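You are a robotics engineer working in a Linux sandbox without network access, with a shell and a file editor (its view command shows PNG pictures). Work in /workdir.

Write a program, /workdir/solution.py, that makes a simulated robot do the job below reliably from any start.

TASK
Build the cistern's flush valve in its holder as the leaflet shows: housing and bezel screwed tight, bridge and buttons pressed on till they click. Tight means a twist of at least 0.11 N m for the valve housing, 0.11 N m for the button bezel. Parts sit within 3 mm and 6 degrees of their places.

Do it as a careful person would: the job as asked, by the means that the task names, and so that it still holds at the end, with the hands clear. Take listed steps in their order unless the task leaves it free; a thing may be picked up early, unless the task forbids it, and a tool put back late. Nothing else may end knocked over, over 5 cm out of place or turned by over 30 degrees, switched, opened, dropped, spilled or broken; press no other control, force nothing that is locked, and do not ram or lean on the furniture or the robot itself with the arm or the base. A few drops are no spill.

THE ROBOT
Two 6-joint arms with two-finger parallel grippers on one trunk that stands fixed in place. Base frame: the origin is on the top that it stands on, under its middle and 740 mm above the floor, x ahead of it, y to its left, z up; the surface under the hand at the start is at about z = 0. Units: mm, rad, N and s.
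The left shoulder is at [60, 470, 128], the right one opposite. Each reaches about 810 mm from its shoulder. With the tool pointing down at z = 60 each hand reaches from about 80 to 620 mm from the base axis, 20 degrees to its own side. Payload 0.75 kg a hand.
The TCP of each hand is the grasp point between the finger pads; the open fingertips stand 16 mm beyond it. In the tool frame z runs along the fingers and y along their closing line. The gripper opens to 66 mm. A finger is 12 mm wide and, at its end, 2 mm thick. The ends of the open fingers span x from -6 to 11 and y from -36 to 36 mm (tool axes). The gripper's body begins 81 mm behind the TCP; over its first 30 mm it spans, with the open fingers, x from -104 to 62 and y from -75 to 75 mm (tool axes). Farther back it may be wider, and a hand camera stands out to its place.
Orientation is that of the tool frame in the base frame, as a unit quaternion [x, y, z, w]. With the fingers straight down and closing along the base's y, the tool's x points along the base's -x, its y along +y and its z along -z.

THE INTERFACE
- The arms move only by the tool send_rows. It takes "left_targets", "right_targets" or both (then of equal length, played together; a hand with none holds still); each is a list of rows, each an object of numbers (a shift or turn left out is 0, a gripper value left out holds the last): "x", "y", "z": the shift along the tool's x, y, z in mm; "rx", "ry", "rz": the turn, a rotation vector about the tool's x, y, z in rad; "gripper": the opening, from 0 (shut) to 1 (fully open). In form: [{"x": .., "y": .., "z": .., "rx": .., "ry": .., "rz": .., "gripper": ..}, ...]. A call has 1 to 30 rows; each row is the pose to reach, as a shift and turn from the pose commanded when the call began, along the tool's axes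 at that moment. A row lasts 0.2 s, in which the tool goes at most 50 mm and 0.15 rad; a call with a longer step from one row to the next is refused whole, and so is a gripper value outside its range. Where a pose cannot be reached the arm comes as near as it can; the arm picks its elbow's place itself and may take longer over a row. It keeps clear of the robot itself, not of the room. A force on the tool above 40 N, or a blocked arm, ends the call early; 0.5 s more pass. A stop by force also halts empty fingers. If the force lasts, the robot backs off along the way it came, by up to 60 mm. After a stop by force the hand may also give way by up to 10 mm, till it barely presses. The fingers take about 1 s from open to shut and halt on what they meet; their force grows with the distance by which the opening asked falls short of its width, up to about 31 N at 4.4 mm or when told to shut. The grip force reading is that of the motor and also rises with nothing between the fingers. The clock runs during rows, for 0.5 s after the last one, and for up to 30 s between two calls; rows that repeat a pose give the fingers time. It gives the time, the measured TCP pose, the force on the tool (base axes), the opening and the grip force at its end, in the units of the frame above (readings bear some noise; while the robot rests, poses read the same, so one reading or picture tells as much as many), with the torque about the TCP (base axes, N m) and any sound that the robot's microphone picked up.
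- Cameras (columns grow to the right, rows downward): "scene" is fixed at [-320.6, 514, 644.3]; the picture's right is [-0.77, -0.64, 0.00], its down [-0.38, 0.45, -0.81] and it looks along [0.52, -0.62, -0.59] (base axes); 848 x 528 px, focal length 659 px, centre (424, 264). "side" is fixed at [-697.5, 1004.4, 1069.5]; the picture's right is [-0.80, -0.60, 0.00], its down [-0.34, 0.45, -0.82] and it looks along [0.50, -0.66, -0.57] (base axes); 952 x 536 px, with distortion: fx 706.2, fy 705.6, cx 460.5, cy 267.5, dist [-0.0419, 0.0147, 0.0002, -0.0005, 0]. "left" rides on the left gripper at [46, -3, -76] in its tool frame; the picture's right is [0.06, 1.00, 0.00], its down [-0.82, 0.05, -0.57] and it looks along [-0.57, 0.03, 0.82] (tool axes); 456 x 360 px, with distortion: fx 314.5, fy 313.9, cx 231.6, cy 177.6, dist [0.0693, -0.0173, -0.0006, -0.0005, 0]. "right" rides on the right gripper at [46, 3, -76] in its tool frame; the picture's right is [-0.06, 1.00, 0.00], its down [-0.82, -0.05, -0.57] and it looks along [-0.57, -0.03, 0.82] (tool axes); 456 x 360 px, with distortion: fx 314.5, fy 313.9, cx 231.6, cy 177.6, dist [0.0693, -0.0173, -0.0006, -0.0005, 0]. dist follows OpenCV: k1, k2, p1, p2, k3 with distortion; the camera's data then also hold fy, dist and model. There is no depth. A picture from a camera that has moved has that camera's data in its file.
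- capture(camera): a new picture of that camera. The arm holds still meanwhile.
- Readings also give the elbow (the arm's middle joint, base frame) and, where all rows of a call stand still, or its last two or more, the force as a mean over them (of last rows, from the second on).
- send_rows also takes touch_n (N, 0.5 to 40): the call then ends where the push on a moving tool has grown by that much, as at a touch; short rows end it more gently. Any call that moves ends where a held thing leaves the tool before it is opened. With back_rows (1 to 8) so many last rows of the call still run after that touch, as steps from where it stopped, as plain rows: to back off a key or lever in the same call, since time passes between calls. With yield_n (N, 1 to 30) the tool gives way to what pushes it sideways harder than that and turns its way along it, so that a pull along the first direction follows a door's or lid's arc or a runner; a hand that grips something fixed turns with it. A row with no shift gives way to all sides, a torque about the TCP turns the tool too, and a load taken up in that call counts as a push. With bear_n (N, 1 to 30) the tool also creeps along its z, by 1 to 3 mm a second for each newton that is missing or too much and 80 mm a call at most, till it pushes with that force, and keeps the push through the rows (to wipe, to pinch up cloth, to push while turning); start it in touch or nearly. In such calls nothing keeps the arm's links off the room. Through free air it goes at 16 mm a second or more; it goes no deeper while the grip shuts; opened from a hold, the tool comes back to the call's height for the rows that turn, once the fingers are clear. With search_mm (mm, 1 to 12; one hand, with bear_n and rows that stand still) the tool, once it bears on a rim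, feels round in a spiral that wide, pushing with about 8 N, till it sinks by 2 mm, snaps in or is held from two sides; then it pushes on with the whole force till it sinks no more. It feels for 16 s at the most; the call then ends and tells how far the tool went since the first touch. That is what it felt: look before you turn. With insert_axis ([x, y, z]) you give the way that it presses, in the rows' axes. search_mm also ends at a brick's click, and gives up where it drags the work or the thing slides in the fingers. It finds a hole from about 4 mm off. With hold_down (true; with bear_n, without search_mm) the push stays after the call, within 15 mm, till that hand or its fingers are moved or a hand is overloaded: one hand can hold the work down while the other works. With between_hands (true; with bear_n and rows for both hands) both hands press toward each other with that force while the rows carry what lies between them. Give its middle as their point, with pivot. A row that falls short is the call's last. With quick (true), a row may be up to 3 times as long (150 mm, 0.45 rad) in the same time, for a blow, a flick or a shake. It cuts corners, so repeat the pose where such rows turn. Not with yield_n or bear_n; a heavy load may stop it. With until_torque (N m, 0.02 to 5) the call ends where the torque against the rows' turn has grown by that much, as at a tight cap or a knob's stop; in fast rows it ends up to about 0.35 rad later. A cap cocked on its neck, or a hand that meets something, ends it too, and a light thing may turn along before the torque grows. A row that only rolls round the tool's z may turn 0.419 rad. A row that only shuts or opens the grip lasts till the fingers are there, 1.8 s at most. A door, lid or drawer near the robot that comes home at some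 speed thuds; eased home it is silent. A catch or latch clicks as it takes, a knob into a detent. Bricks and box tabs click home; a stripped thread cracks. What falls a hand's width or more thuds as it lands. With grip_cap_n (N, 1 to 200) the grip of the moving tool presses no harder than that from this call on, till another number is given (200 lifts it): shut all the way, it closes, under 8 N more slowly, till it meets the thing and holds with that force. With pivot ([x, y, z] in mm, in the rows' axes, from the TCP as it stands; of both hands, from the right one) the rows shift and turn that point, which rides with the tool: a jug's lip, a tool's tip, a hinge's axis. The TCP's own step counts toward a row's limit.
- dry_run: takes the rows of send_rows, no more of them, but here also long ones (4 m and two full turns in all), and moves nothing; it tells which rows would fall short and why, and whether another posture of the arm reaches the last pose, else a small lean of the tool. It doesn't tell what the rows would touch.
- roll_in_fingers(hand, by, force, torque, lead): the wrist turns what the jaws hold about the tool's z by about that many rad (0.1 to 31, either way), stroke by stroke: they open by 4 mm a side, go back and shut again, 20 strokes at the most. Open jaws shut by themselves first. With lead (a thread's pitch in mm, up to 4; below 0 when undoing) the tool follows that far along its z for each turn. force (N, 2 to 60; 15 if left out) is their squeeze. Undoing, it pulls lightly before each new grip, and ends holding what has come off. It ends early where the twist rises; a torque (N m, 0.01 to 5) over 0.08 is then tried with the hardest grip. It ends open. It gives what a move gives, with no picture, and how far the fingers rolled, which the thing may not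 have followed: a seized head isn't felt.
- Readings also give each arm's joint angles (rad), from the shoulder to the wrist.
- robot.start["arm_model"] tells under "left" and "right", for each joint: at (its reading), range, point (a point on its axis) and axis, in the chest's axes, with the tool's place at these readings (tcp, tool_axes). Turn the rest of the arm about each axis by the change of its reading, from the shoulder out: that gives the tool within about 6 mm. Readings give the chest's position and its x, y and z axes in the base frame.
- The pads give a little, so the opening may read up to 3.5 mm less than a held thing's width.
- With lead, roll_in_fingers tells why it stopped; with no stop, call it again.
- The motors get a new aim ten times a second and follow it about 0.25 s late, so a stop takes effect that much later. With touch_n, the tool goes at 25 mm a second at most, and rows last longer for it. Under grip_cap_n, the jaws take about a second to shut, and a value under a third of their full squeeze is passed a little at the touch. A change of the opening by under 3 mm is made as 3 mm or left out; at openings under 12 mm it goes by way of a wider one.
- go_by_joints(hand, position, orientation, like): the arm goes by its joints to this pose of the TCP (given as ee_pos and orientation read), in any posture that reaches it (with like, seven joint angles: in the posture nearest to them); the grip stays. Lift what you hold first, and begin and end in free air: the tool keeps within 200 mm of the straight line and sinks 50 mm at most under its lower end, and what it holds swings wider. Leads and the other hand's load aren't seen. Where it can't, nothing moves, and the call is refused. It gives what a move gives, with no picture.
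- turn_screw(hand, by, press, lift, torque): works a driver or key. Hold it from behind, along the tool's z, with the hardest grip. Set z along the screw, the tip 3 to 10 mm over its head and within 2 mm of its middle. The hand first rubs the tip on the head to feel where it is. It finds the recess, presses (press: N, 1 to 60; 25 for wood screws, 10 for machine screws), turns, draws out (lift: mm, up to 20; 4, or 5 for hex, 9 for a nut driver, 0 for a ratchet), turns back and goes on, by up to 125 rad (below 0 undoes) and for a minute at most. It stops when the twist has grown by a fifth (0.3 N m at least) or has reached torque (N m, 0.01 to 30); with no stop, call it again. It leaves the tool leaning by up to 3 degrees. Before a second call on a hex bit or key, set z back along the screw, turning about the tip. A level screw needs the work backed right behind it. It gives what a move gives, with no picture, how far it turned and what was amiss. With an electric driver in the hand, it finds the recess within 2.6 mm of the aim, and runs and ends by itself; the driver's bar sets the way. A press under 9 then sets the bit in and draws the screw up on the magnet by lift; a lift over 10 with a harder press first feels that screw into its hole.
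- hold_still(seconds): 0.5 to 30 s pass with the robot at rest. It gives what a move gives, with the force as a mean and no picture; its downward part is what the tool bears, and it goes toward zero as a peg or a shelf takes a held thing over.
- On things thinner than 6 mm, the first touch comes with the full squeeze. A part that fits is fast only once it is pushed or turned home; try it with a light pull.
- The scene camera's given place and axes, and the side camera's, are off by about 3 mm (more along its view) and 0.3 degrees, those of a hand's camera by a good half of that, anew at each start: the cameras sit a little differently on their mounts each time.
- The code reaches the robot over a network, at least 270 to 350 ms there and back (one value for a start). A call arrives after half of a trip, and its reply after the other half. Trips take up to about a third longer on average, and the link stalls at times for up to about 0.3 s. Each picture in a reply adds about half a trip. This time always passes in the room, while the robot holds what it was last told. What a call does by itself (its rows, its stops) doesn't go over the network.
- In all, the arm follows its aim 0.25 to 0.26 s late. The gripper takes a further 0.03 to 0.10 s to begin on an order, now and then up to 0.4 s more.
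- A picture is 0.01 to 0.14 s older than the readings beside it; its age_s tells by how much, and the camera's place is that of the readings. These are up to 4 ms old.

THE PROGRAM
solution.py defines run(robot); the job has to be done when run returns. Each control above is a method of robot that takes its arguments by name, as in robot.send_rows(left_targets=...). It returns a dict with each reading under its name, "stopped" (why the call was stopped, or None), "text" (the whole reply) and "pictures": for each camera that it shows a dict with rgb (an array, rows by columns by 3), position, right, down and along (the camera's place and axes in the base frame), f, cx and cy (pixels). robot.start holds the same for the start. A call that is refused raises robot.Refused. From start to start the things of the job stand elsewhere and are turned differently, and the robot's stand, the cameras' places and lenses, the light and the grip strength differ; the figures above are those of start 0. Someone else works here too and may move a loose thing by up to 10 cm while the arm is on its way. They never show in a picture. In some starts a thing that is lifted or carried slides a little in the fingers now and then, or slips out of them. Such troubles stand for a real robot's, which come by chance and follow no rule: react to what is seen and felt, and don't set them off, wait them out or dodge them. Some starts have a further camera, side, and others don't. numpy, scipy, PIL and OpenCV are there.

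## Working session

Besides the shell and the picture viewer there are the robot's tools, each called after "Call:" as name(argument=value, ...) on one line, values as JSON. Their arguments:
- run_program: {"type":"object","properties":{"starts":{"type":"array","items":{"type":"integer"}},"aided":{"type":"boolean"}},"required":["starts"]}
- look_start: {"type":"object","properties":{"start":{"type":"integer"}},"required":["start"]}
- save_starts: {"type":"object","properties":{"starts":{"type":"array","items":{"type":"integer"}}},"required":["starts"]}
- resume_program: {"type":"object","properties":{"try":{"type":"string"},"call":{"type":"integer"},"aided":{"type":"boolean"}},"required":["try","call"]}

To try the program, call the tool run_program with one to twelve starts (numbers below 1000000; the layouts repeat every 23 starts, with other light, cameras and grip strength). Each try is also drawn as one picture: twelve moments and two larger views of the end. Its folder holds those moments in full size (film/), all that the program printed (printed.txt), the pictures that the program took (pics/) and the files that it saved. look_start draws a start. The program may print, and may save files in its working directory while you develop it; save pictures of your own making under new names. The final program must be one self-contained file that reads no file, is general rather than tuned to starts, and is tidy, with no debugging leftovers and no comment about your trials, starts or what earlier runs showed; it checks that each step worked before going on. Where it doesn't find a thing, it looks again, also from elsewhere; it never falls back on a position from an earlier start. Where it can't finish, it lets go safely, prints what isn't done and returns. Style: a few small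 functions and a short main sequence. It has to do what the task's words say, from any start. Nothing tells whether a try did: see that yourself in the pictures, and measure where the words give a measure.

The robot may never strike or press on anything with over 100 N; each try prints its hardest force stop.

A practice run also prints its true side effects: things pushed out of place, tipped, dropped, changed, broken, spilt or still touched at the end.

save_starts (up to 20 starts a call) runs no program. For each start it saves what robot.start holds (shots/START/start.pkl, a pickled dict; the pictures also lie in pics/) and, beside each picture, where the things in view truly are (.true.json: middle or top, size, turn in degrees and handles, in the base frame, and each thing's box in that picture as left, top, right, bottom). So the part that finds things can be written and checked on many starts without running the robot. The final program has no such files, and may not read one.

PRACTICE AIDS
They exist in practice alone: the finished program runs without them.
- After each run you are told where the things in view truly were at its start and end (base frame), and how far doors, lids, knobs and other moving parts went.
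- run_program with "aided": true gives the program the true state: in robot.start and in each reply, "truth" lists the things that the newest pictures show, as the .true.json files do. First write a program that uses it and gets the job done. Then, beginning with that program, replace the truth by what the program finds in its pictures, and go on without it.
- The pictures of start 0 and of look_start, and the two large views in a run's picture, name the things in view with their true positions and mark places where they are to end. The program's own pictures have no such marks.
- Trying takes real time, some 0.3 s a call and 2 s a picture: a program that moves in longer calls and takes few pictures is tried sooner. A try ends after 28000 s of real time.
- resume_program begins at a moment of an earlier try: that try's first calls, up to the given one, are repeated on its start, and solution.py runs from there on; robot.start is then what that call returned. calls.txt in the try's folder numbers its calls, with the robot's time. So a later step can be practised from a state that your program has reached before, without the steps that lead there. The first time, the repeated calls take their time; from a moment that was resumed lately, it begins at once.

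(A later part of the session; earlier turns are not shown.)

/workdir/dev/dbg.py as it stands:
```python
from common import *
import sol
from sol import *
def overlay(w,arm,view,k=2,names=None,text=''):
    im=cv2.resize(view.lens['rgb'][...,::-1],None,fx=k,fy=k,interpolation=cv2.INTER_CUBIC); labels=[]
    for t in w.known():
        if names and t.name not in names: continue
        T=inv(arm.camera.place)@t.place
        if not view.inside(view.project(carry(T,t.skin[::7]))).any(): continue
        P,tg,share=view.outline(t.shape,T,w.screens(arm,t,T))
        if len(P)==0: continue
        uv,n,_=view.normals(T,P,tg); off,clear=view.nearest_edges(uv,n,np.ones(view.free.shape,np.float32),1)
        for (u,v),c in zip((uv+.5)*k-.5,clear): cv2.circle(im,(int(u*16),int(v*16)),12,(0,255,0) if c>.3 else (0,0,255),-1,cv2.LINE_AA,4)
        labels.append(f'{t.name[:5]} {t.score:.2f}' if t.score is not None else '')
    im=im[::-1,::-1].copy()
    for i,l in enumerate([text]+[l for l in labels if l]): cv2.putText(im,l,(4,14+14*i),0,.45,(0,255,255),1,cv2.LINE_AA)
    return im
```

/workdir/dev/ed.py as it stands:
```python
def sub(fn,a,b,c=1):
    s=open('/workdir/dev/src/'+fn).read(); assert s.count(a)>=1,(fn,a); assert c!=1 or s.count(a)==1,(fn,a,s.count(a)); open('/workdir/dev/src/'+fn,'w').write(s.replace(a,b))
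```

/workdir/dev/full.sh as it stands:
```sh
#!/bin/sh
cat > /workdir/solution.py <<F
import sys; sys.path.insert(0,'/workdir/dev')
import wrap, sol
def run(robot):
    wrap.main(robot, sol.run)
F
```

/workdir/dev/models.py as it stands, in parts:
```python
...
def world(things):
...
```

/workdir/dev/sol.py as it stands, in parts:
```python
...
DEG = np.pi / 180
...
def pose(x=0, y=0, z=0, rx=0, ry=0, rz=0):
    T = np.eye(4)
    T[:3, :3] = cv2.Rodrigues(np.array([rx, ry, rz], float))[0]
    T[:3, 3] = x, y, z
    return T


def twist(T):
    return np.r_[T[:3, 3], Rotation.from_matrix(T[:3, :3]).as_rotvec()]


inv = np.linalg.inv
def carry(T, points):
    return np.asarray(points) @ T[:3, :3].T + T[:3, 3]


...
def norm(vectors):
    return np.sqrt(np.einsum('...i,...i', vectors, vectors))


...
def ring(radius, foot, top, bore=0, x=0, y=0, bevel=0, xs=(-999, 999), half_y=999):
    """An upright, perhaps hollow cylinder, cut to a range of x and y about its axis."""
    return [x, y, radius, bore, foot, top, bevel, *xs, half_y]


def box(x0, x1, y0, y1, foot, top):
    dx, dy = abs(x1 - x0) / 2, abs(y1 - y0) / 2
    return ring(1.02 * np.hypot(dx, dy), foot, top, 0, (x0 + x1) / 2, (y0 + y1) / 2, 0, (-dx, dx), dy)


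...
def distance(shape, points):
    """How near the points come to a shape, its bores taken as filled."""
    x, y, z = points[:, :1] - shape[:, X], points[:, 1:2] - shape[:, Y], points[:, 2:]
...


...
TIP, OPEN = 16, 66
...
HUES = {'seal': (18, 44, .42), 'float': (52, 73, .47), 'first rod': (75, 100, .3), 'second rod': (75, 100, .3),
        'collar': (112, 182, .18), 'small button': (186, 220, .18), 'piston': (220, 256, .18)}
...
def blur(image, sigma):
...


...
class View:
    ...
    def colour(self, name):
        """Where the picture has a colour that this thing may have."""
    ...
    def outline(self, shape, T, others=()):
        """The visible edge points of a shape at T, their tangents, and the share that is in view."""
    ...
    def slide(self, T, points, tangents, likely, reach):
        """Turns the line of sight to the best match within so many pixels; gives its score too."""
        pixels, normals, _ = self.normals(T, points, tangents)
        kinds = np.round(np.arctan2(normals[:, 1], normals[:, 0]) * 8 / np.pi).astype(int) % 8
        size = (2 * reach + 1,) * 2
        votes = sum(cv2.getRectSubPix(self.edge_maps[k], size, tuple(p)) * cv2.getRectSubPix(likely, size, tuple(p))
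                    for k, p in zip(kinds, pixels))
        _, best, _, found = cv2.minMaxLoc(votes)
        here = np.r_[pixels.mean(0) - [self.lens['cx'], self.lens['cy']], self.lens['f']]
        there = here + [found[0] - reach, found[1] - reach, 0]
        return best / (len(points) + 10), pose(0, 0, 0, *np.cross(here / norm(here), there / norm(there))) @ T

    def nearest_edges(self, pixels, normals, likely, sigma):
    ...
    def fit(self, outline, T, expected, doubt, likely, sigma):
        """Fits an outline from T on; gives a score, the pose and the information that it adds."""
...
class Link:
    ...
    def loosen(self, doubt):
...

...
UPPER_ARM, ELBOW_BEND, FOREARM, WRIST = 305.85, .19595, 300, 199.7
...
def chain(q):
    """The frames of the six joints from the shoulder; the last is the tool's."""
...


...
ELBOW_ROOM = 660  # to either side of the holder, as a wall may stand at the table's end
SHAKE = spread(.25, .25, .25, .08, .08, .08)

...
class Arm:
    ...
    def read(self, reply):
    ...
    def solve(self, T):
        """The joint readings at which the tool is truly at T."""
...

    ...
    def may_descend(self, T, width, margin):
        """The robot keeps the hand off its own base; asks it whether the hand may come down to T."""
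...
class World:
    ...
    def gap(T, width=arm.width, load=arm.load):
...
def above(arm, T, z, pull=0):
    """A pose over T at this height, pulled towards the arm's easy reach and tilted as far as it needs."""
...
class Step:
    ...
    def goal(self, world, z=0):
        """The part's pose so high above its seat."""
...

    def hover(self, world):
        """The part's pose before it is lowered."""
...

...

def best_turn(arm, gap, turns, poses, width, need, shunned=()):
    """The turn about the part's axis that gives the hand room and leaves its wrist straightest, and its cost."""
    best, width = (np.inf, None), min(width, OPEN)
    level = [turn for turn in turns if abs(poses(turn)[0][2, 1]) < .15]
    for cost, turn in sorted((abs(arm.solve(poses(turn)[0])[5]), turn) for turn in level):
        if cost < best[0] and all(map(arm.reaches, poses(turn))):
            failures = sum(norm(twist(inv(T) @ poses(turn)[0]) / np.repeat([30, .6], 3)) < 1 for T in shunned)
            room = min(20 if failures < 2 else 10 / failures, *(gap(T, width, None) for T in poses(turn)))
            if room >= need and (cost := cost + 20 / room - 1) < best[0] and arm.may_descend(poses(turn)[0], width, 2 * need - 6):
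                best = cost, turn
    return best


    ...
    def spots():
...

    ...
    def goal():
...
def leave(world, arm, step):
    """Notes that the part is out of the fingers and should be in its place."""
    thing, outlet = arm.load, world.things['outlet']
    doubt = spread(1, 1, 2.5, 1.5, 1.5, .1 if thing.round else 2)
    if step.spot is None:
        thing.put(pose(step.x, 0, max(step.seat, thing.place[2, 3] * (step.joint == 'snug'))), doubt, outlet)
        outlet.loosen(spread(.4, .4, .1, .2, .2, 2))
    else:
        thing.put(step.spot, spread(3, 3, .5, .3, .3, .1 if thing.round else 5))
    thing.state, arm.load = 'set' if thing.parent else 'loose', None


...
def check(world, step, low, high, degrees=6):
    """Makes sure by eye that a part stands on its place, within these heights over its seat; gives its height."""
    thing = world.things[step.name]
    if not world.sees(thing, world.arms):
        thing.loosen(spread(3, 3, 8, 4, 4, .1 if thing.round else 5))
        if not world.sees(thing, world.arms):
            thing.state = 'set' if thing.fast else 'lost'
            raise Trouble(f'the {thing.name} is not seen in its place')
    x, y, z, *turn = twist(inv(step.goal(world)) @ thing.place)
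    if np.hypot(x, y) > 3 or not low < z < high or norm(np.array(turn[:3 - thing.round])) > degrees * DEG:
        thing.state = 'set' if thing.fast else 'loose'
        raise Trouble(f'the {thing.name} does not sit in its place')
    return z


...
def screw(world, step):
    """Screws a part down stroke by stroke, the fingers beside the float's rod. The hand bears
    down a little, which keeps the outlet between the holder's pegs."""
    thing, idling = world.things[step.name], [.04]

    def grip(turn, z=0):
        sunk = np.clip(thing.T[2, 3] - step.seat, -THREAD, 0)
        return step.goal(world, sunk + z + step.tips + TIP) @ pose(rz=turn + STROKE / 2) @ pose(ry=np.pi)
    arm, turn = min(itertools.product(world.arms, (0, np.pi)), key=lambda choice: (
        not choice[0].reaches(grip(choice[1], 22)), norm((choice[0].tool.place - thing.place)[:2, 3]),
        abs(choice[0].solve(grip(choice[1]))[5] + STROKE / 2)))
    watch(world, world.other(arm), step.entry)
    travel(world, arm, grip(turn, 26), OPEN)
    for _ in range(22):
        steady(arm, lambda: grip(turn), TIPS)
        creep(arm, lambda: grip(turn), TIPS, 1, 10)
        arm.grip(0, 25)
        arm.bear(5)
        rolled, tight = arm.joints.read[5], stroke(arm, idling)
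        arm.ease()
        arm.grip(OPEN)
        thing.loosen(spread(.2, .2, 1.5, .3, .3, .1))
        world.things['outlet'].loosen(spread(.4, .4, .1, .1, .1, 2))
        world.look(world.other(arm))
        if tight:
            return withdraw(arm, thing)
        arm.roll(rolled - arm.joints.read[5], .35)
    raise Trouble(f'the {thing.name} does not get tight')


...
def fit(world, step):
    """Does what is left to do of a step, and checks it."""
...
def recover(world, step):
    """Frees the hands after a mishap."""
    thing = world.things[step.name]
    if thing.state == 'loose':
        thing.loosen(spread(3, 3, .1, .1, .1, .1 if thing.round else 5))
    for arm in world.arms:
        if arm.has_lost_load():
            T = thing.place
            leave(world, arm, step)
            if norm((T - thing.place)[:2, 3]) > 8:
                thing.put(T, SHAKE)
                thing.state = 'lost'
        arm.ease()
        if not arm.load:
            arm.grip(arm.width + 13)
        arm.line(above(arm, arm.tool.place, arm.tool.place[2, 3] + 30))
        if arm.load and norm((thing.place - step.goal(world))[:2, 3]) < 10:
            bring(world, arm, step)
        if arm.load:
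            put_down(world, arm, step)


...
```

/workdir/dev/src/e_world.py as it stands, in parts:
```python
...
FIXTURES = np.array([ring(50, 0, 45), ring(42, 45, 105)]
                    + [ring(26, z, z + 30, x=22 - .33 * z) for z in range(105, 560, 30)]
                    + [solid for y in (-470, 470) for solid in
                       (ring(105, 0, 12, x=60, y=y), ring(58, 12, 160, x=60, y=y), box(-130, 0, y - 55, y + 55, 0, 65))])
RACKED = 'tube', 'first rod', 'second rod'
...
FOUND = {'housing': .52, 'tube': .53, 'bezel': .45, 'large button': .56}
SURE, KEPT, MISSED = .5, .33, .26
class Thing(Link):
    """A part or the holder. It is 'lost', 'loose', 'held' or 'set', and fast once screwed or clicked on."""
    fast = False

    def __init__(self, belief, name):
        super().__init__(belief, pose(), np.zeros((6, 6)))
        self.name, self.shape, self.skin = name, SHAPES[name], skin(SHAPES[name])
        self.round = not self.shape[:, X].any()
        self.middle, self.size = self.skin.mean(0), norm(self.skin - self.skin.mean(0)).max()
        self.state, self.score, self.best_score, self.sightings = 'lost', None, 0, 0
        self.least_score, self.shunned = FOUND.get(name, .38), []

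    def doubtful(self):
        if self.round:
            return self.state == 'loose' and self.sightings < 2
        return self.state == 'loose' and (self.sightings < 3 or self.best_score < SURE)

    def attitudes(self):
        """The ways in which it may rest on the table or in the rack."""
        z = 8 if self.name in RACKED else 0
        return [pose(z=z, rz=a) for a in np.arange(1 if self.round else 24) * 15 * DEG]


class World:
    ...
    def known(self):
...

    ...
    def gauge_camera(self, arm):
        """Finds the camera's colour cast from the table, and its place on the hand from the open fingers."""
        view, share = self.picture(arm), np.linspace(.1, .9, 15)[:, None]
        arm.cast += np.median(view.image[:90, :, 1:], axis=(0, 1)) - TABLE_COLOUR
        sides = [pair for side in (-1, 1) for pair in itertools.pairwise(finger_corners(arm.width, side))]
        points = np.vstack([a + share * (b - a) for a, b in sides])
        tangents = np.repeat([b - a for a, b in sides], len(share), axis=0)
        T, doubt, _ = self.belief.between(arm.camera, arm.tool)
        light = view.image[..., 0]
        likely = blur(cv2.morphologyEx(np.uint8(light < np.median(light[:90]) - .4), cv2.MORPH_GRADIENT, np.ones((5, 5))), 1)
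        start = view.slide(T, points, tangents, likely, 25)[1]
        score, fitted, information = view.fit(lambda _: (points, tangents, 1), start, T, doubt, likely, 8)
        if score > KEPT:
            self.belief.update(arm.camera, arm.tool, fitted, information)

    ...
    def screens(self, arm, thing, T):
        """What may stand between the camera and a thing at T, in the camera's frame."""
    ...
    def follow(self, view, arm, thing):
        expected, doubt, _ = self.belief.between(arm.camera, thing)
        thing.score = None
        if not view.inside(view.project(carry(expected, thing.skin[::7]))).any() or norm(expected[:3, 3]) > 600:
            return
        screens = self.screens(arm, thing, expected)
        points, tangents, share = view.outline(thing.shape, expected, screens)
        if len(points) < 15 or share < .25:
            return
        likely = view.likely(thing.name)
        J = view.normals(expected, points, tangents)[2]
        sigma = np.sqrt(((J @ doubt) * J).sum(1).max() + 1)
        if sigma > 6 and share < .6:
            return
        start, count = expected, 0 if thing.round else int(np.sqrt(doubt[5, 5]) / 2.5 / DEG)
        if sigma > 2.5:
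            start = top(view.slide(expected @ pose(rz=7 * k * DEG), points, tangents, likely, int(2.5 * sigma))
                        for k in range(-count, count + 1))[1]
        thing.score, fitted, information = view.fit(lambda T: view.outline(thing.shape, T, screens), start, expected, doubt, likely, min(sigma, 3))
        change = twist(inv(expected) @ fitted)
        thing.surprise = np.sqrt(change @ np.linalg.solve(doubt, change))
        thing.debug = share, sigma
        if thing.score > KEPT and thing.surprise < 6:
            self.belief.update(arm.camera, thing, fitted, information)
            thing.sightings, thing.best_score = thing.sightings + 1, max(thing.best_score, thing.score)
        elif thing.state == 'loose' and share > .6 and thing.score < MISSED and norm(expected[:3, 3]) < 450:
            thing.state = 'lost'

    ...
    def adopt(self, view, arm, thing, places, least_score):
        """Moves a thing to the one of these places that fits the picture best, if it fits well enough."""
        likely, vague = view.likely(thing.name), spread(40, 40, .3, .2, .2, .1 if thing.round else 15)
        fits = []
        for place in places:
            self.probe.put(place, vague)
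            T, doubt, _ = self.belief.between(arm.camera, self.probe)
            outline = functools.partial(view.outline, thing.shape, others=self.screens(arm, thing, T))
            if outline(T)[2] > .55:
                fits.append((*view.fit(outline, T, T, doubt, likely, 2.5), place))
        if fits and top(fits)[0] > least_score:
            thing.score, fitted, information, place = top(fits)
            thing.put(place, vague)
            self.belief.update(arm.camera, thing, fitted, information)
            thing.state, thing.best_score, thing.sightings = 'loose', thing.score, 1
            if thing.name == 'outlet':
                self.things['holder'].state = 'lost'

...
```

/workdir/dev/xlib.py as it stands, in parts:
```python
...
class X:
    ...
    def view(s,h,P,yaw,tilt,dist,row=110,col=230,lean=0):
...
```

```bash
cd /workdir/dev; awk 'length>120 {print FILENAME":"FNR": "length}' src/*.py | wc -l; awk 'length>120 {print FILENAME":"FNR": "$0}' src/*.py; grep -n 'debug\|surprise' wrap.py
```

```text
18
src/a_geo.py:164:     'piston': [ring(20, 0, 2.8), ring(9.35, 2.8, 25.2), ring(21.75, 25.2, 63.6, bevel=2.7), ring(7.5, 63.6, 87.2, bevel=1.2)],
src/d_arm.py:55:         return ELBOW_ROOM - abs(self.shoulder[1, 3] + UPPER_ARM * np.sin(q[0]) * np.sin(q[1] + ELBOW_BEND) - self.holder_y)
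src/d_arm.py:80:         rows = [dict(zip(('x', 'y', 'z', 'rx', 'ry', 'rz'), twist(origin @ chain(aim + c)[-1]).tolist())) for c in changes]
src/e_world.py:6:                        (ring(105, 0, 12, x=60, y=y), ring(58, 12, 160, x=60, y=y), box(-130, 0, y - 55, y + 55, 0, 65))])
src/e_world.py:67:         likely = blur(cv2.morphologyEx(np.uint8(light < np.median(light[:90]) - .4), cv2.MORPH_GRADIENT, np.ones((5, 5))), 1)
src/e_world.py:105:             if each is not thing and norm(np.cross(carry(place, each.middle), middle / norm(middle))) < thing.size + each.size:
src/e_world.py:127:         thing.score, fitted, information = view.fit(lambda T: view.outline(thing.shape, T, screens), start, expected, doubt, likely, min(sigma, 3))
src/e_world.py:141:         patches = cv2.erode(view.free, np.ones((5, 5))) * view.colour(thing.name) * np.maximum(view.edge_maps.max(0), thing.name in HUES)
src/e_world.py:147:         response = (blur(patches, .6 * size) - .7 * blur(patches, 1.5 * size)) * blur(table | (view.free == 0), 1.5 * size)
src/e_world.py:159:         taken = any(norm(carry(each.T, each.middle)[:2] - spot[:2]) < 25 for each in self.known() if not each.parent and each is not thing)
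src/e_world.py:160:         if -95 < x < 450 and abs(y) < 560 and norm(spot - camera[:3, 3]) < 520 and not taken and distance(FIXTURES, spot[None]):
src/f_plan.py:54:         up, down = ([above(arm, T, h) for h in np.arange(T[2, 3], z + 1, 45)] + [above(arm, T, z), above(arm, T, z, pull)]
src/g_steps.py:79:             if room >= need and (cost := cost + 20 / room - 1) < best[0] and arm.may_descend(poses(turn)[0], width, 2 * need - 6):
src/g_steps.py:94:             taking, first = best_turn(arm, gap, turns, lambda a: [pose(z=z) @ start @ step.hold(a, tilt, step.skew) for z in (0, 45)],
src/g_steps.py:97:                 setting, second = best_turn(arm, gap, turns, lambda a: [T @ step.hold(a, tilt) for T in (move.goal(world), move.hover(world))],
src/g_steps.py:113:     return [pose(*xy, rz=twist(outlet)[5] + yaw * DEG) for xy in spots[:12] for yaw in (0, 60, -60)[:3 - 2 * thing.round]]
src/g_steps.py:251:         left = creep(arm, goal, thing.T[:3, 3], -4, 7, {'screw': 6, 'click': 9, 'loose': 13, 'snug': 25}[step.joint], ends)
src/g_steps.py:356:     thing.put(thing.T @ pose(z=step.seat - thing.T[2, 3]), spread(1, 1, 3, 1, 1, .1 if thing.round else 3), thing.parent)
49:            msg=f"{t.name} {t.state} "+(f"{t.score:.2f}/{t.debug[0]:.1f}/{t.surprise:.0f}" if t.score is not None and hasattr(t,'debug') else '-')+f" {f(lean(inv(w.things['outlet'].place)@t.place))}"+(f" grip{f(tw(t.hold@t.T)[:5])}" if t.state=='held' else '')+true_of(t.name)
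50:        low=' '.join(f'{n[:5]}:{x.score:.2f}'+(f'/{x.surprise:.0f}!' if getattr(x,'surprise',0)>4 else '') for n,x in w.things.items() if x.score is not None and (x.score<sol.KEPT or getattr(x,'surprise',0)>4) and x is not t)
```

```bash
cd /workdir/dev; cat > e2.py <<'E'
from ed import sub
sub('a_geo.py',"""ring(21.75, 25.2, 63.6, bevel=2.7), ring(7.5""","""ring(21.75, 25.2, 63.6, bevel=2.7),
               ring(7.5""")
sub('d_arm.py',"""        return ELBOW_ROOM - abs(self.shoulder[1, 3] + UPPER_ARM * np.sin(q[0]) * np.sin(q[1] + ELBOW_BEND) - self.holder_y)""",
"""        elbow_y = self.shoulder[1, 3] + UPPER_ARM * np.sin(q[0]) * np.sin(q[1] + ELBOW_BEND)
        return ELBOW_ROOM - abs(elbow_y - self.holder_y)""")
sub('d_arm.py',"""        rows = [dict(zip(('x', 'y', 'z', 'rx', 'ry', 'rz'), twist(origin @ chain(aim + c)[-1]).tolist())) for c in changes]""",
"""        rows = [dict(zip(ROW_KEYS, twist(origin @ chain(aim + change)[-1]).tolist())) for change in changes]""")
sub('d_arm.py',"SHAKE = spread(","ROW_KEYS = 'x', 'y', 'z', 'rx', 'ry', 'rz'\nSHAKE = spread(")
sub('e_world.py',"""                    + [solid for y in (-470, 470) for solid in
                       (ring(105, 0, 12, x=60, y=y), ring(58, 12, 160, x=60, y=y), box(-130, 0, y - 55, y + 55, 0, 65))])""",
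"""                    + [ring(*size, x=60, y=y) for y in (-470, 470) for size in ((105, 0, 12), (58, 12, 160))]
                    + [box(-130, 0, y - 55, y + 55, 0, 65) for y in (-470, 470)])""")
sub('e_world.py',"""        light = view.image[..., 0]
        likely = blur(cv2.morphologyEx(np.uint8(light < np.median(light[:90]) - .4), cv2.MORPH_GRADIENT, np.ones((5, 5))), 1)""",
"""        dark = np.uint8(view.image[..., 0] < np.median(view.image[:90, :, 0]) - .4)
        likely = blur(cv2.morphologyEx(dark, cv2.MORPH_GRADIENT, np.ones((5, 5))), 1)""")
sub('e_world.py',"""            if each is not thing and norm(np.cross(carry(place, each.middle), middle / norm(middle))) < thing.size + each.size:""",
"""            beside = norm(np.cross(carry(place, each.middle), middle / norm(middle)))
            if each is not thing and beside < thing.size + each.size:""")
sub('e_world.py',"""        screens = self.screens(arm, thing, expected)
        points, tangents, share = view.outline(thing.shape, expected, screens)
""","""        outline = functools.partial(view.outline, thing.shape, others=self.screens(arm, thing, expected))
        points, tangents, share = outline(expected)
""")
sub('e_world.py',"""view.fit(lambda T: view.outline(thing.shape, T, screens), start,""","""view.fit(outline, start,""")
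sub('e_world.py',"""        thing.surprise = np.sqrt(change @ np.linalg.solve(doubt, change))
        thing.debug = share, sigma
        if thing.score > KEPT and thing.surprise < 6:""","""        if thing.score > KEPT and change @ np.linalg.solve(doubt, change) < 6 ** 2:""")
sub('e_world.py',"""        patches = cv2.erode(view.free, np.ones((5, 5))) * view.colour(thing.name) * np.maximum(view.edge_maps.max(0), thing.name in HUES)""",
"""        patches = cv2.erode(view.free, np.ones((5, 5))) * view.colour(thing.name)
        patches = patches * np.maximum(view.edge_maps.max(0), thing.name in HUES)""")
sub('e_world.py',"""        response = (blur(patches, .6 * size) - .7 * blur(patches, 1.5 * size)) * blur(table | (view.free == 0), 1.5 * size)""",
"""        response = blur(patches, .6 * size) - .7 * blur(patches, 1.5 * size)
        response *= blur(table | (view.free == 0), 1.5 * size)""")
sub('e_world.py',"""        taken = any(norm(carry(each.T, each.middle)[:2] - spot[:2]) < 25 for each in self.known() if not each.parent and each is not thing)
        if -95 < x < 450 and abs(y) < 560 and norm(spot - camera[:3, 3]) < 520 and not taken and distance(FIXTURES, spot[None]):
            return pose(*spot - middle) @ attitude""",
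"""        others = [carry(each.T, each.middle) for each in self.known() if not each.parent and each is not thing]
        free = distance(FIXTURES, spot[None]) > 0 and all(norm((other - spot)[:2]) >= 25 for other in others)
        if free and -95 < x < 450 and abs(y) < 560 and norm(spot - camera[:3, 3]) < 520:
            return pose(*spot - middle) @ attitude
        return None""")
sub('e_world.py','''    fast = False

    def __init__''','''
    def __init__''')
sub('e_world.py',"""        self.least_score, self.shunned = FOUND.get(name, .38), []
""","""        self.least_score, self.fast = FOUND.get(name, .38), False
        self.hold, self.width, self.play, self.shunned = None, 0, None, []

    def spread(self, beside, along, lean, turn):
        \"\"\"A covariance of its pose from millimetres and degrees; the turn of a round thing does not count.\"\"\"
        return spread(beside, beside, along, lean, lean, .1 if self.round else turn)
""")
sub('e_world.py',"spread(40, 40, .3, .2, .2, .1 if thing.round else 15)","thing.spread(40, .3, .2, 15)")
sub('g_steps.py',"spread(1, 1, 2.5, 1.5, 1.5, .1 if thing.round else 2)","thing.spread(1, 2.5, 1.5, 2)")
sub('g_steps.py',"spread(3, 3, .5, .3, .3, .1 if thing.round else 5)","thing.spread(3, .5, .3, 5)")
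sub('g_steps.py',"spread(3, 3, 8, 4, 4, .1 if thing.round else 5)","thing.spread(3, 8, 4, 5)")
sub('g_steps.py',"spread(1, 1, 3, 1, 1, .1 if thing.round else 3)","thing.spread(1, 3, 1, 3)")
sub('g_steps.py',"spread(3, 3, .1, .1, .1, .1 if thing.round else 5)","thing.spread(3, .1, .1, 5)")
sub('g_steps.py',"outlet.loosen(spread(.4, .4, .1, .2, .2, 2))","outlet.loosen(outlet.spread(.4, .1, .2, 2))")
sub('g_steps.py',"""        thing.loosen(spread(.2, .2, 1.5, .3, .3, .1))
        world.things['outlet'].loosen(spread(.4, .4, .1, .1, .1, 2))""","""        thing.loosen(thing.spread(.2, 1.5, .3, 0))
        thing.parent.loosen(thing.parent.spread(.4, .1, .1, 2))""")
sub('f_plan.py',"""        up, down = ([above(arm, T, h) for h in np.arange(T[2, 3], z + 1, 45)] + [above(arm, T, z), above(arm, T, z, pull)]""",
"""        up, down = ([above(arm, T, h) for h in (*np.arange(T[2, 3], z + 1, 45), z)] + [above(arm, T, z, pull)]""")
sub('g_steps.py',"""            if room >= need and (cost := cost + 20 / room - 1) < best[0] and arm.may_descend(poses(turn)[0], width, 2 * need - 6):
                best = cost, turn""","""            cost += 20 / room - 1 if room >= need else np.inf
            if cost < best[0] and arm.may_descend(poses(turn)[0], width, 2 * need - 6):
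                best = cost, turn""")
sub('g_steps.py',"""def best_turn(arm, gap, turns, poses, width, need, shunned=()):
    \"\"\"The turn about the part's axis that gives the hand room and leaves its wrist straightest, and its cost.\"\"\"
    best, width = (np.inf, None), min(width, OPEN)
    level = [turn for turn in turns if abs(poses(turn)[0][2, 1]) < .15]
    for cost, turn in sorted((abs(arm.solve(poses(turn)[0])[5]), turn) for turn in level):
        if cost < best[0] and all(map(arm.reaches, poses(turn))):
            failures = sum(norm(twist(inv(T) @ poses(turn)[0]) / np.repeat([30, .6], 3)) < 1 for T in shunned)
            room = min(20 if failures < 2 else 10 / failures, *(gap(T, width, None) for T in poses(turn)))
            cost += 20 / room - 1 if room >= need else np.inf
            if cost < best[0] and arm.may_descend(poses(turn)[0], width, 2 * need - 6):
                best = cost, turn
    return best""","""def best_hold(arm, gap, holds, places, width, need, shunned=()):
    \"\"\"The hold on a part at these places that gives the hand room and leaves its wrist straightest, and its cost.\"\"\"
    best, width = (np.inf, None), min(width, OPEN)
    level = [(abs(arm.solve(places[0] @ hold)[5]), hold) for hold in holds if abs((places[0] @ hold)[2, 1]) < .15]
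    for cost, hold in sorted(level, key=lambda each: each[0]):
        tools = [place @ hold for place in places]
        if cost < best[0] and all(map(arm.reaches, tools)):
            failures = sum(norm(twist(inv(T) @ tools[0]) / np.repeat([30, .6], 3)) < 1 for T in shunned)
            room = min(20 if failures < 2 else 10 / failures, *(gap(T, width, None) for T in tools))
            cost += 20 / room - 1 if room >= need else np.inf
            if cost < best[0] and arm.may_descend(tools[0], width, 2 * need - 6):
                best = cost, hold
    return best""")
s=open('src/g_steps.py').read()
a=s.index("            taking, first = best_turn"); b=s.index("                    break\n    return best")
s=s[:a]+"""            first, taking = best_hold(arm, gap, [step.hold(turn, tilt, step.skew) for turn in turns],
                                      [start, pose(z=45) @ start], step.opening, need, thing.shunned)
            for move in moves if reaching + first < least else []:
                second, setting = best_hold(arm, gap, [step.hold(turn, tilt) for turn in turns],
                                            [move.goal(world), move.hover(world)], step.width + 8,
                                            1.5 if step.spot is None else 20)
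                if reaching + first + second < least:
                    least = reaching + first + second
                    best = least, move, arm, taking, setting
"""+s[b:]
open('src/g_steps.py','w').write(s)
sub('g_steps.py',"""    return [pose(*xy, rz=twist(outlet)[5] + yaw * DEG) for xy in spots[:12] for yaw in (0, 60, -60)[:3 - 2 * thing.round]]""",
"""    turns = [0] if thing.round else [0, 60, -60]
    return [pose(*xy, rz=twist(outlet)[5] + turn * DEG) for xy in spots[:12] for turn in turns]""")
sub('g_steps.py',"{'screw': 6, 'click': 9, 'loose': 13, 'snug': 25}[step.joint]","PUSH[step.joint]")
sub('g_steps.py',".17, 6\n",".17, 6\nPUSH = {'screw': 6, 'click': 9, 'loose': 13, 'snug': 25}\n")
E
cp -r src src_034pre; python e2.py; sh mk.sh; awk 'length>120 {print FILENAME":"FNR": "$0}' src/*.py; python -m pyflakes sol.py 2>&1 | head; cat wrap.py; grep -l slipped ../runs/*/log.txt | xargs grep -c slipped
```

```text
python3.13: No module named pyflakes
"""development wrapper: logs calls, looks and truth"""
import sys,os,time,traceback,pickle
import sol
from sol import *
from dbg import overlay
np.set_printoptions(precision=1,suppress=True,linewidth=200)
S=type('S',(),dict(n=0,truth={},world=None,time=0,looks=[],moves=[]))
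def f(v,p=1): return '['+' '.join(f'{x:.{p}f}' for x in np.ravel(v))+']'
def tw(T): return twist(T)/[1,1,1,DEG,DEG,DEG]
def lean(T): return np.r_[T[:3,3],T[0,2]/DEG,T[1,2]/DEG,np.arctan2(T[1,0],T[0,0])/DEG]
class Spy:
    def __init__(s,r): s.r=r; s.start=r.start; s.Refused=r.Refused
    def __getattr__(s,name):
        def call(**kw):
            r=getattr(s.r,name)(**kw); S.n+=1; S.time=r.get('time_s',S.time)
            if r.get('truth') and name=='capture':
                rods=[t for t in r['truth'] if t['name']=='push rod']
                S.truth.update({t['name']:t for t in r['truth']}); S.fresh=r['truth']
            extra={k:v for k,v in r.items() if k not in s.start and v!='' and not any(x in k for x in ('allow','mean force','truth','so far','stopped'))}
            if name!='capture': extra.update({'txt':l for l in r['text'].split('\n') if not l.startswith(('left','right','time_s','chest','heard','stopped','stops so far','hardest'))})
            if name=='dry_run': S.dry=getattr(S,'dry',0)+1
            elif extra or r.get('stopped'): print('   !',S.n,name,extra,r.get('stopped'))
            return r
        return call
def true_of(name):
    key='push rod' if 'rod' in name else name.split()[0]; o=S.truth.get('valve outlet'); out=''
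    for t in getattr(S,'fresh',[]):
        if key in t['name'] and o:
            O=pose(*o['centre'][:2],0,rz=o['yaw']*DEG)@pose(-5.6)
            out+=f" true{f(carry(inv(O),t['centre'])[:2],0)} z{f(t['foot_top_z'],0)} tilt {t['tilt']} yaw {(t['yaw']-o['yaw']+180)%360-180:.0f}"
    return out
def save(w,name):
    r=w.robot
    for o in (w,*w.arms): o.robot=None
    pickle.dump((w,S.n,S.truth),open(f'state_{S.n}.pkl','wb'))
    for o in (w,*w.arms): o.robot=r
def restore(robot,run,n):
    w,S.n,S.truth=pickle.load(open(f'/workdir/runs/{run}/state_{n}.pkl','rb')); S.world=w
    for o in (w,*w.arms): o.robot=robot
    for a in w.arms: a.sliding=np.zeros(6); a.push=0; a.clicked=False; a.halts=0; a.aside=np.zeros(2); a.read(a.reply); a.cast=getattr(a,'cast',np.zeros(2))
    for t in w.things.values(): t.shape=SHAPES[t.name]; t.least_score=FOUND.get(t.name,.38); t.shunned=[]; t.best_score=getattr(t,'best_score',.6)
    return w
def patch():
    look0=World.look
    def look(w,arm,*a,**k):
        before={n:t.state for n,t in w.things.items()}; S.world=w
        v=look0(w,arm,*a,**k); t=w.things.get(getattr(S,'part',None)); msg=''
        if t and t.state!='lost' and w.things['outlet'].state!='lost':
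            msg=f"{t.name} {t.state} "+(f"{t.score:.2f}/{t.debug[0]:.1f}/{t.surprise:.0f}" if t.score is not None and hasattr(t,'debug') else '-')+f" {f(lean(inv(w.things['outlet'].place)@t.place))}"+(f" grip{f(tw(t.hold@t.T)[:5])}" if t.state=='held' else '')+true_of(t.name)
        low=' '.join(f'{n[:5]}:{x.score:.2f}'+(f'/{x.surprise:.0f}!' if getattr(x,'surprise',0)>4 else '') for n,x in w.things.items() if x.score is not None and (x.score<sol.KEPT or getattr(x,'surprise',0)>4) and x is not t)
        ch=' '.join(f'{n}->{x.state}' for n,x in w.things.items() if x.state!=before[n])
        print(' look',S.n,arm.side[0],msg,'| low' if low else '',low,ch)
        cv2.imwrite(f'ov/{S.n:04d}.jpg',overlay(w,arm,v,text=f'{S.n} {arm.side}'),[cv2.IMWRITE_JPEG_QUALITY,92]); return v
    World.look=look
    send0=Arm.send
    def send(arm,changes,width=None,**k):
        q0,t0=arm.joints.read.copy(),arm.torque.copy()
        try: send0(arm,changes,width,**k)
        finally:
            S.moves.append((S.n,arm.side,q0,t0,changes[-1],arm.joints.read.copy(),arm.torque.copy(),getattr(arm,'want',None),S.stack[-1] if S.stack else '')); arm.want=None
            w=S.world; rel=''
            if w and arm.load: rel='part'+f(lean(inv(w.things['outlet'].place)@arm.load.place))
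            elif w and getattr(S,'part',None): rel='tip'+f(carry(inv(w.things[S.part].place)@arm.tool.place,[2.5,0,16]))
            print('    mv',S.n,arm.side[0],len(changes),rel,'F',f(np.r_[arm.aside,arm.push],0),f'M{arm.torque[5]:.2f}','w',arm.width,k if k else '')
    Arm.send=send
    follow0=Arm.follow
    def follow(arm,path,**k):
        arm.want=path[-1] if len(path)<=30 else None; return follow0(arm,path,**k)
    Arm.follow=follow; S.stack=[]
    def traced(name):
        g=getattr(sol,name)
        def h(*a,**k):
            st=[x for x in a if isinstance(x,Step)]
            if st: S.part=st[0].name
            if name in ('fit','screw','press'): save(a[0],f'{name}_{S.part.split()[0]}')
            print(' '*len(S.stack)+'>',name,S.part if st else '',f'#{S.n} t={S.time:.0f}'); S.stack.append(name)
            try:
                r=g(*a,**k)
                if name=='plan': print('   chosen',None if r[0].spot is None else lean(r[0].spot),[x.side if isinstance(x,Arm) else (round(float(np.arccos(min(1,-x[2,2]))/DEG)),round(float(np.arctan2(-x[0,1],x[1,1])/DEG))) for x in r[1:]],*([r[0].width,r[0].middle,r[0].skew,r[0].shift] if r[0].spot is not None else []))
                return r
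            except Trouble as e: print('   TROUBLE in',name,e); raise
            finally: S.stack.pop()
        setattr(sol,name,h)
    for n in 'fit survey watch travel plan lower creep steady grasp take bring let_go screw press find stand_up check recover put_down'.split():
        if hasattr(sol,n): traced(n)
    sol.NOTE=lambda *a: print('  NOTE',*[f(x,2) if isinstance(x,(float,np.ndarray)) else x for x in a])
def main(robot,body):
    real=sys.stdout; sys.stdout=open('log.txt','w',buffering=1); os.makedirs('ov',exist_ok=True); patch(); t0=time.time(); pickle.dump(robot.start,open('start.pkl','wb'))
    try: body(Spy(robot))
    except Exception: traceback.print_exc(file=sys.stdout)
    pickle.dump(S.moves,open('moves.pkl','wb')); print('real time',round(time.time()-t0),'cpu',round(time.process_time())); sys.stdout=real
../runs/025_start0/log.txt:4
../runs/033_start92/log.txt:3
```

```bash
cd /workdir/dev; python - <<'E'
s=open('wrap.py').read()
s=s.replace('''f"{t.score:.2f}/{t.debug[0]:.1f}/{t.surprise:.0f}" if t.score is not None and hasattr(t,'debug') else''','''f"{t.score:.2f}" if t.score is not None else''')
open('wrap.py','w').write(s)
E
export OMP_NUM_THREADS=1; cat fe.sh; timeout 500 sh fe.sh 2>&1 | cut -c1-200 | tail -25; sh full.sh
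```

```text
export OMP_NUM_THREADS=1; (python feas.py 0 1 2 3 4 5 6 7 8 9 10 11 > f1.txt & python feas.py 12 13 14 15 16 17 18 19 20 21 22 > f2.txt; wait); cat f1.txt f2.txt | sed -E 's/ [a-z]{4}:[lr][04]\b([^>(])/\1/g; s/ [a-z]{4}:[lr][04]\b([^>(])/\1/g; s/ [a-z]{4}:[lr][04]\b([^>(])/\1/g; s/ [a-z]{4}:[lr][04]\b([^>(])/\1/g'
0 seal:l-4 floa:l8 smal:r-16(lw6)>[  70. -160.]w40.8s0m-10,0r0[9s] 65
1 52
2 coll:l0(lw15) smal:r-32(lw6)>[  70. -160.]w17.3s-35m-12,-8r0[8s] 129
3 30
4 smal:r-16(lw12)>[  70. -160.]w40.8s0m-5,0r0[6s] 40
5 coll:l-24(lw10)>[150. 200.]w19.4s0m0,0l0[21s] 45
6 30
7 smal:r16(lw11)>[ 150. -200.]w17.3s0m-12,0r0[4s] larg:r0(lw15) 67
8 firs:r12 beze:r12 smal:r12 larg:r8 32
9 smal:r-8(lw10)>[ 150. -200.]w40.8s0m-5,0r0[6s] 37
10 floa:r8 brid:r12 beze:l0>[110.  80.]w55s0m0,0r0[4s] smal:l0>[230.  80.]w40.8s0m-5,0r0[8s] larg:l0>[110.  80.]w41.6s0m6,0r0[7s] 45
11 smal:r-4(lw14)>[ 150. -200.]w40.8s0m-5,0r0[4s] 14
12 firs:r12 beze:r12 smal:r-4(lw11)>[ 190. -160.]w40.8s0m-5,0r12[9s] larg:r8 34
13 floa:l8 smal:r-16(lw11)>[ 190. -240.]w40.8s0m-10,0r0[5s] larg:r8 63
14 hous:l12 22
15 SMALL BUTTON[  14. -363.] 235
16 smal:r-4(lw12)>[ 150. -200.]w40.8s0m-5,0r0[6s] 30
17 smal:r-24(lw10)>[  70. -160.]w40.8s0m-5,0r0[5s] 41
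18 smal:r-8(lw13)>[ 150. -200.]w40.8s0m-5,0r0[4s] 35
19 coll:l-16(lw11) beze:r0(lw13) smal:r-28(lw11)>[  70. -160.]w17.3s0m-12,-8r0[5s] 188
20 hous:l12 smal:r-4(lw11) 54
21 coll:l-8(lw15) firs:r12 beze:r12 smal:r-32(lw10)>[ 150. -160.]w17.3s-35m-12,-8r12[8s] larg:r8 330
22 coll:l-4(lw14) smal:r-8(lw12)>[ 150. -200.]w40.8s0m-5,0r0[6s] 85
```

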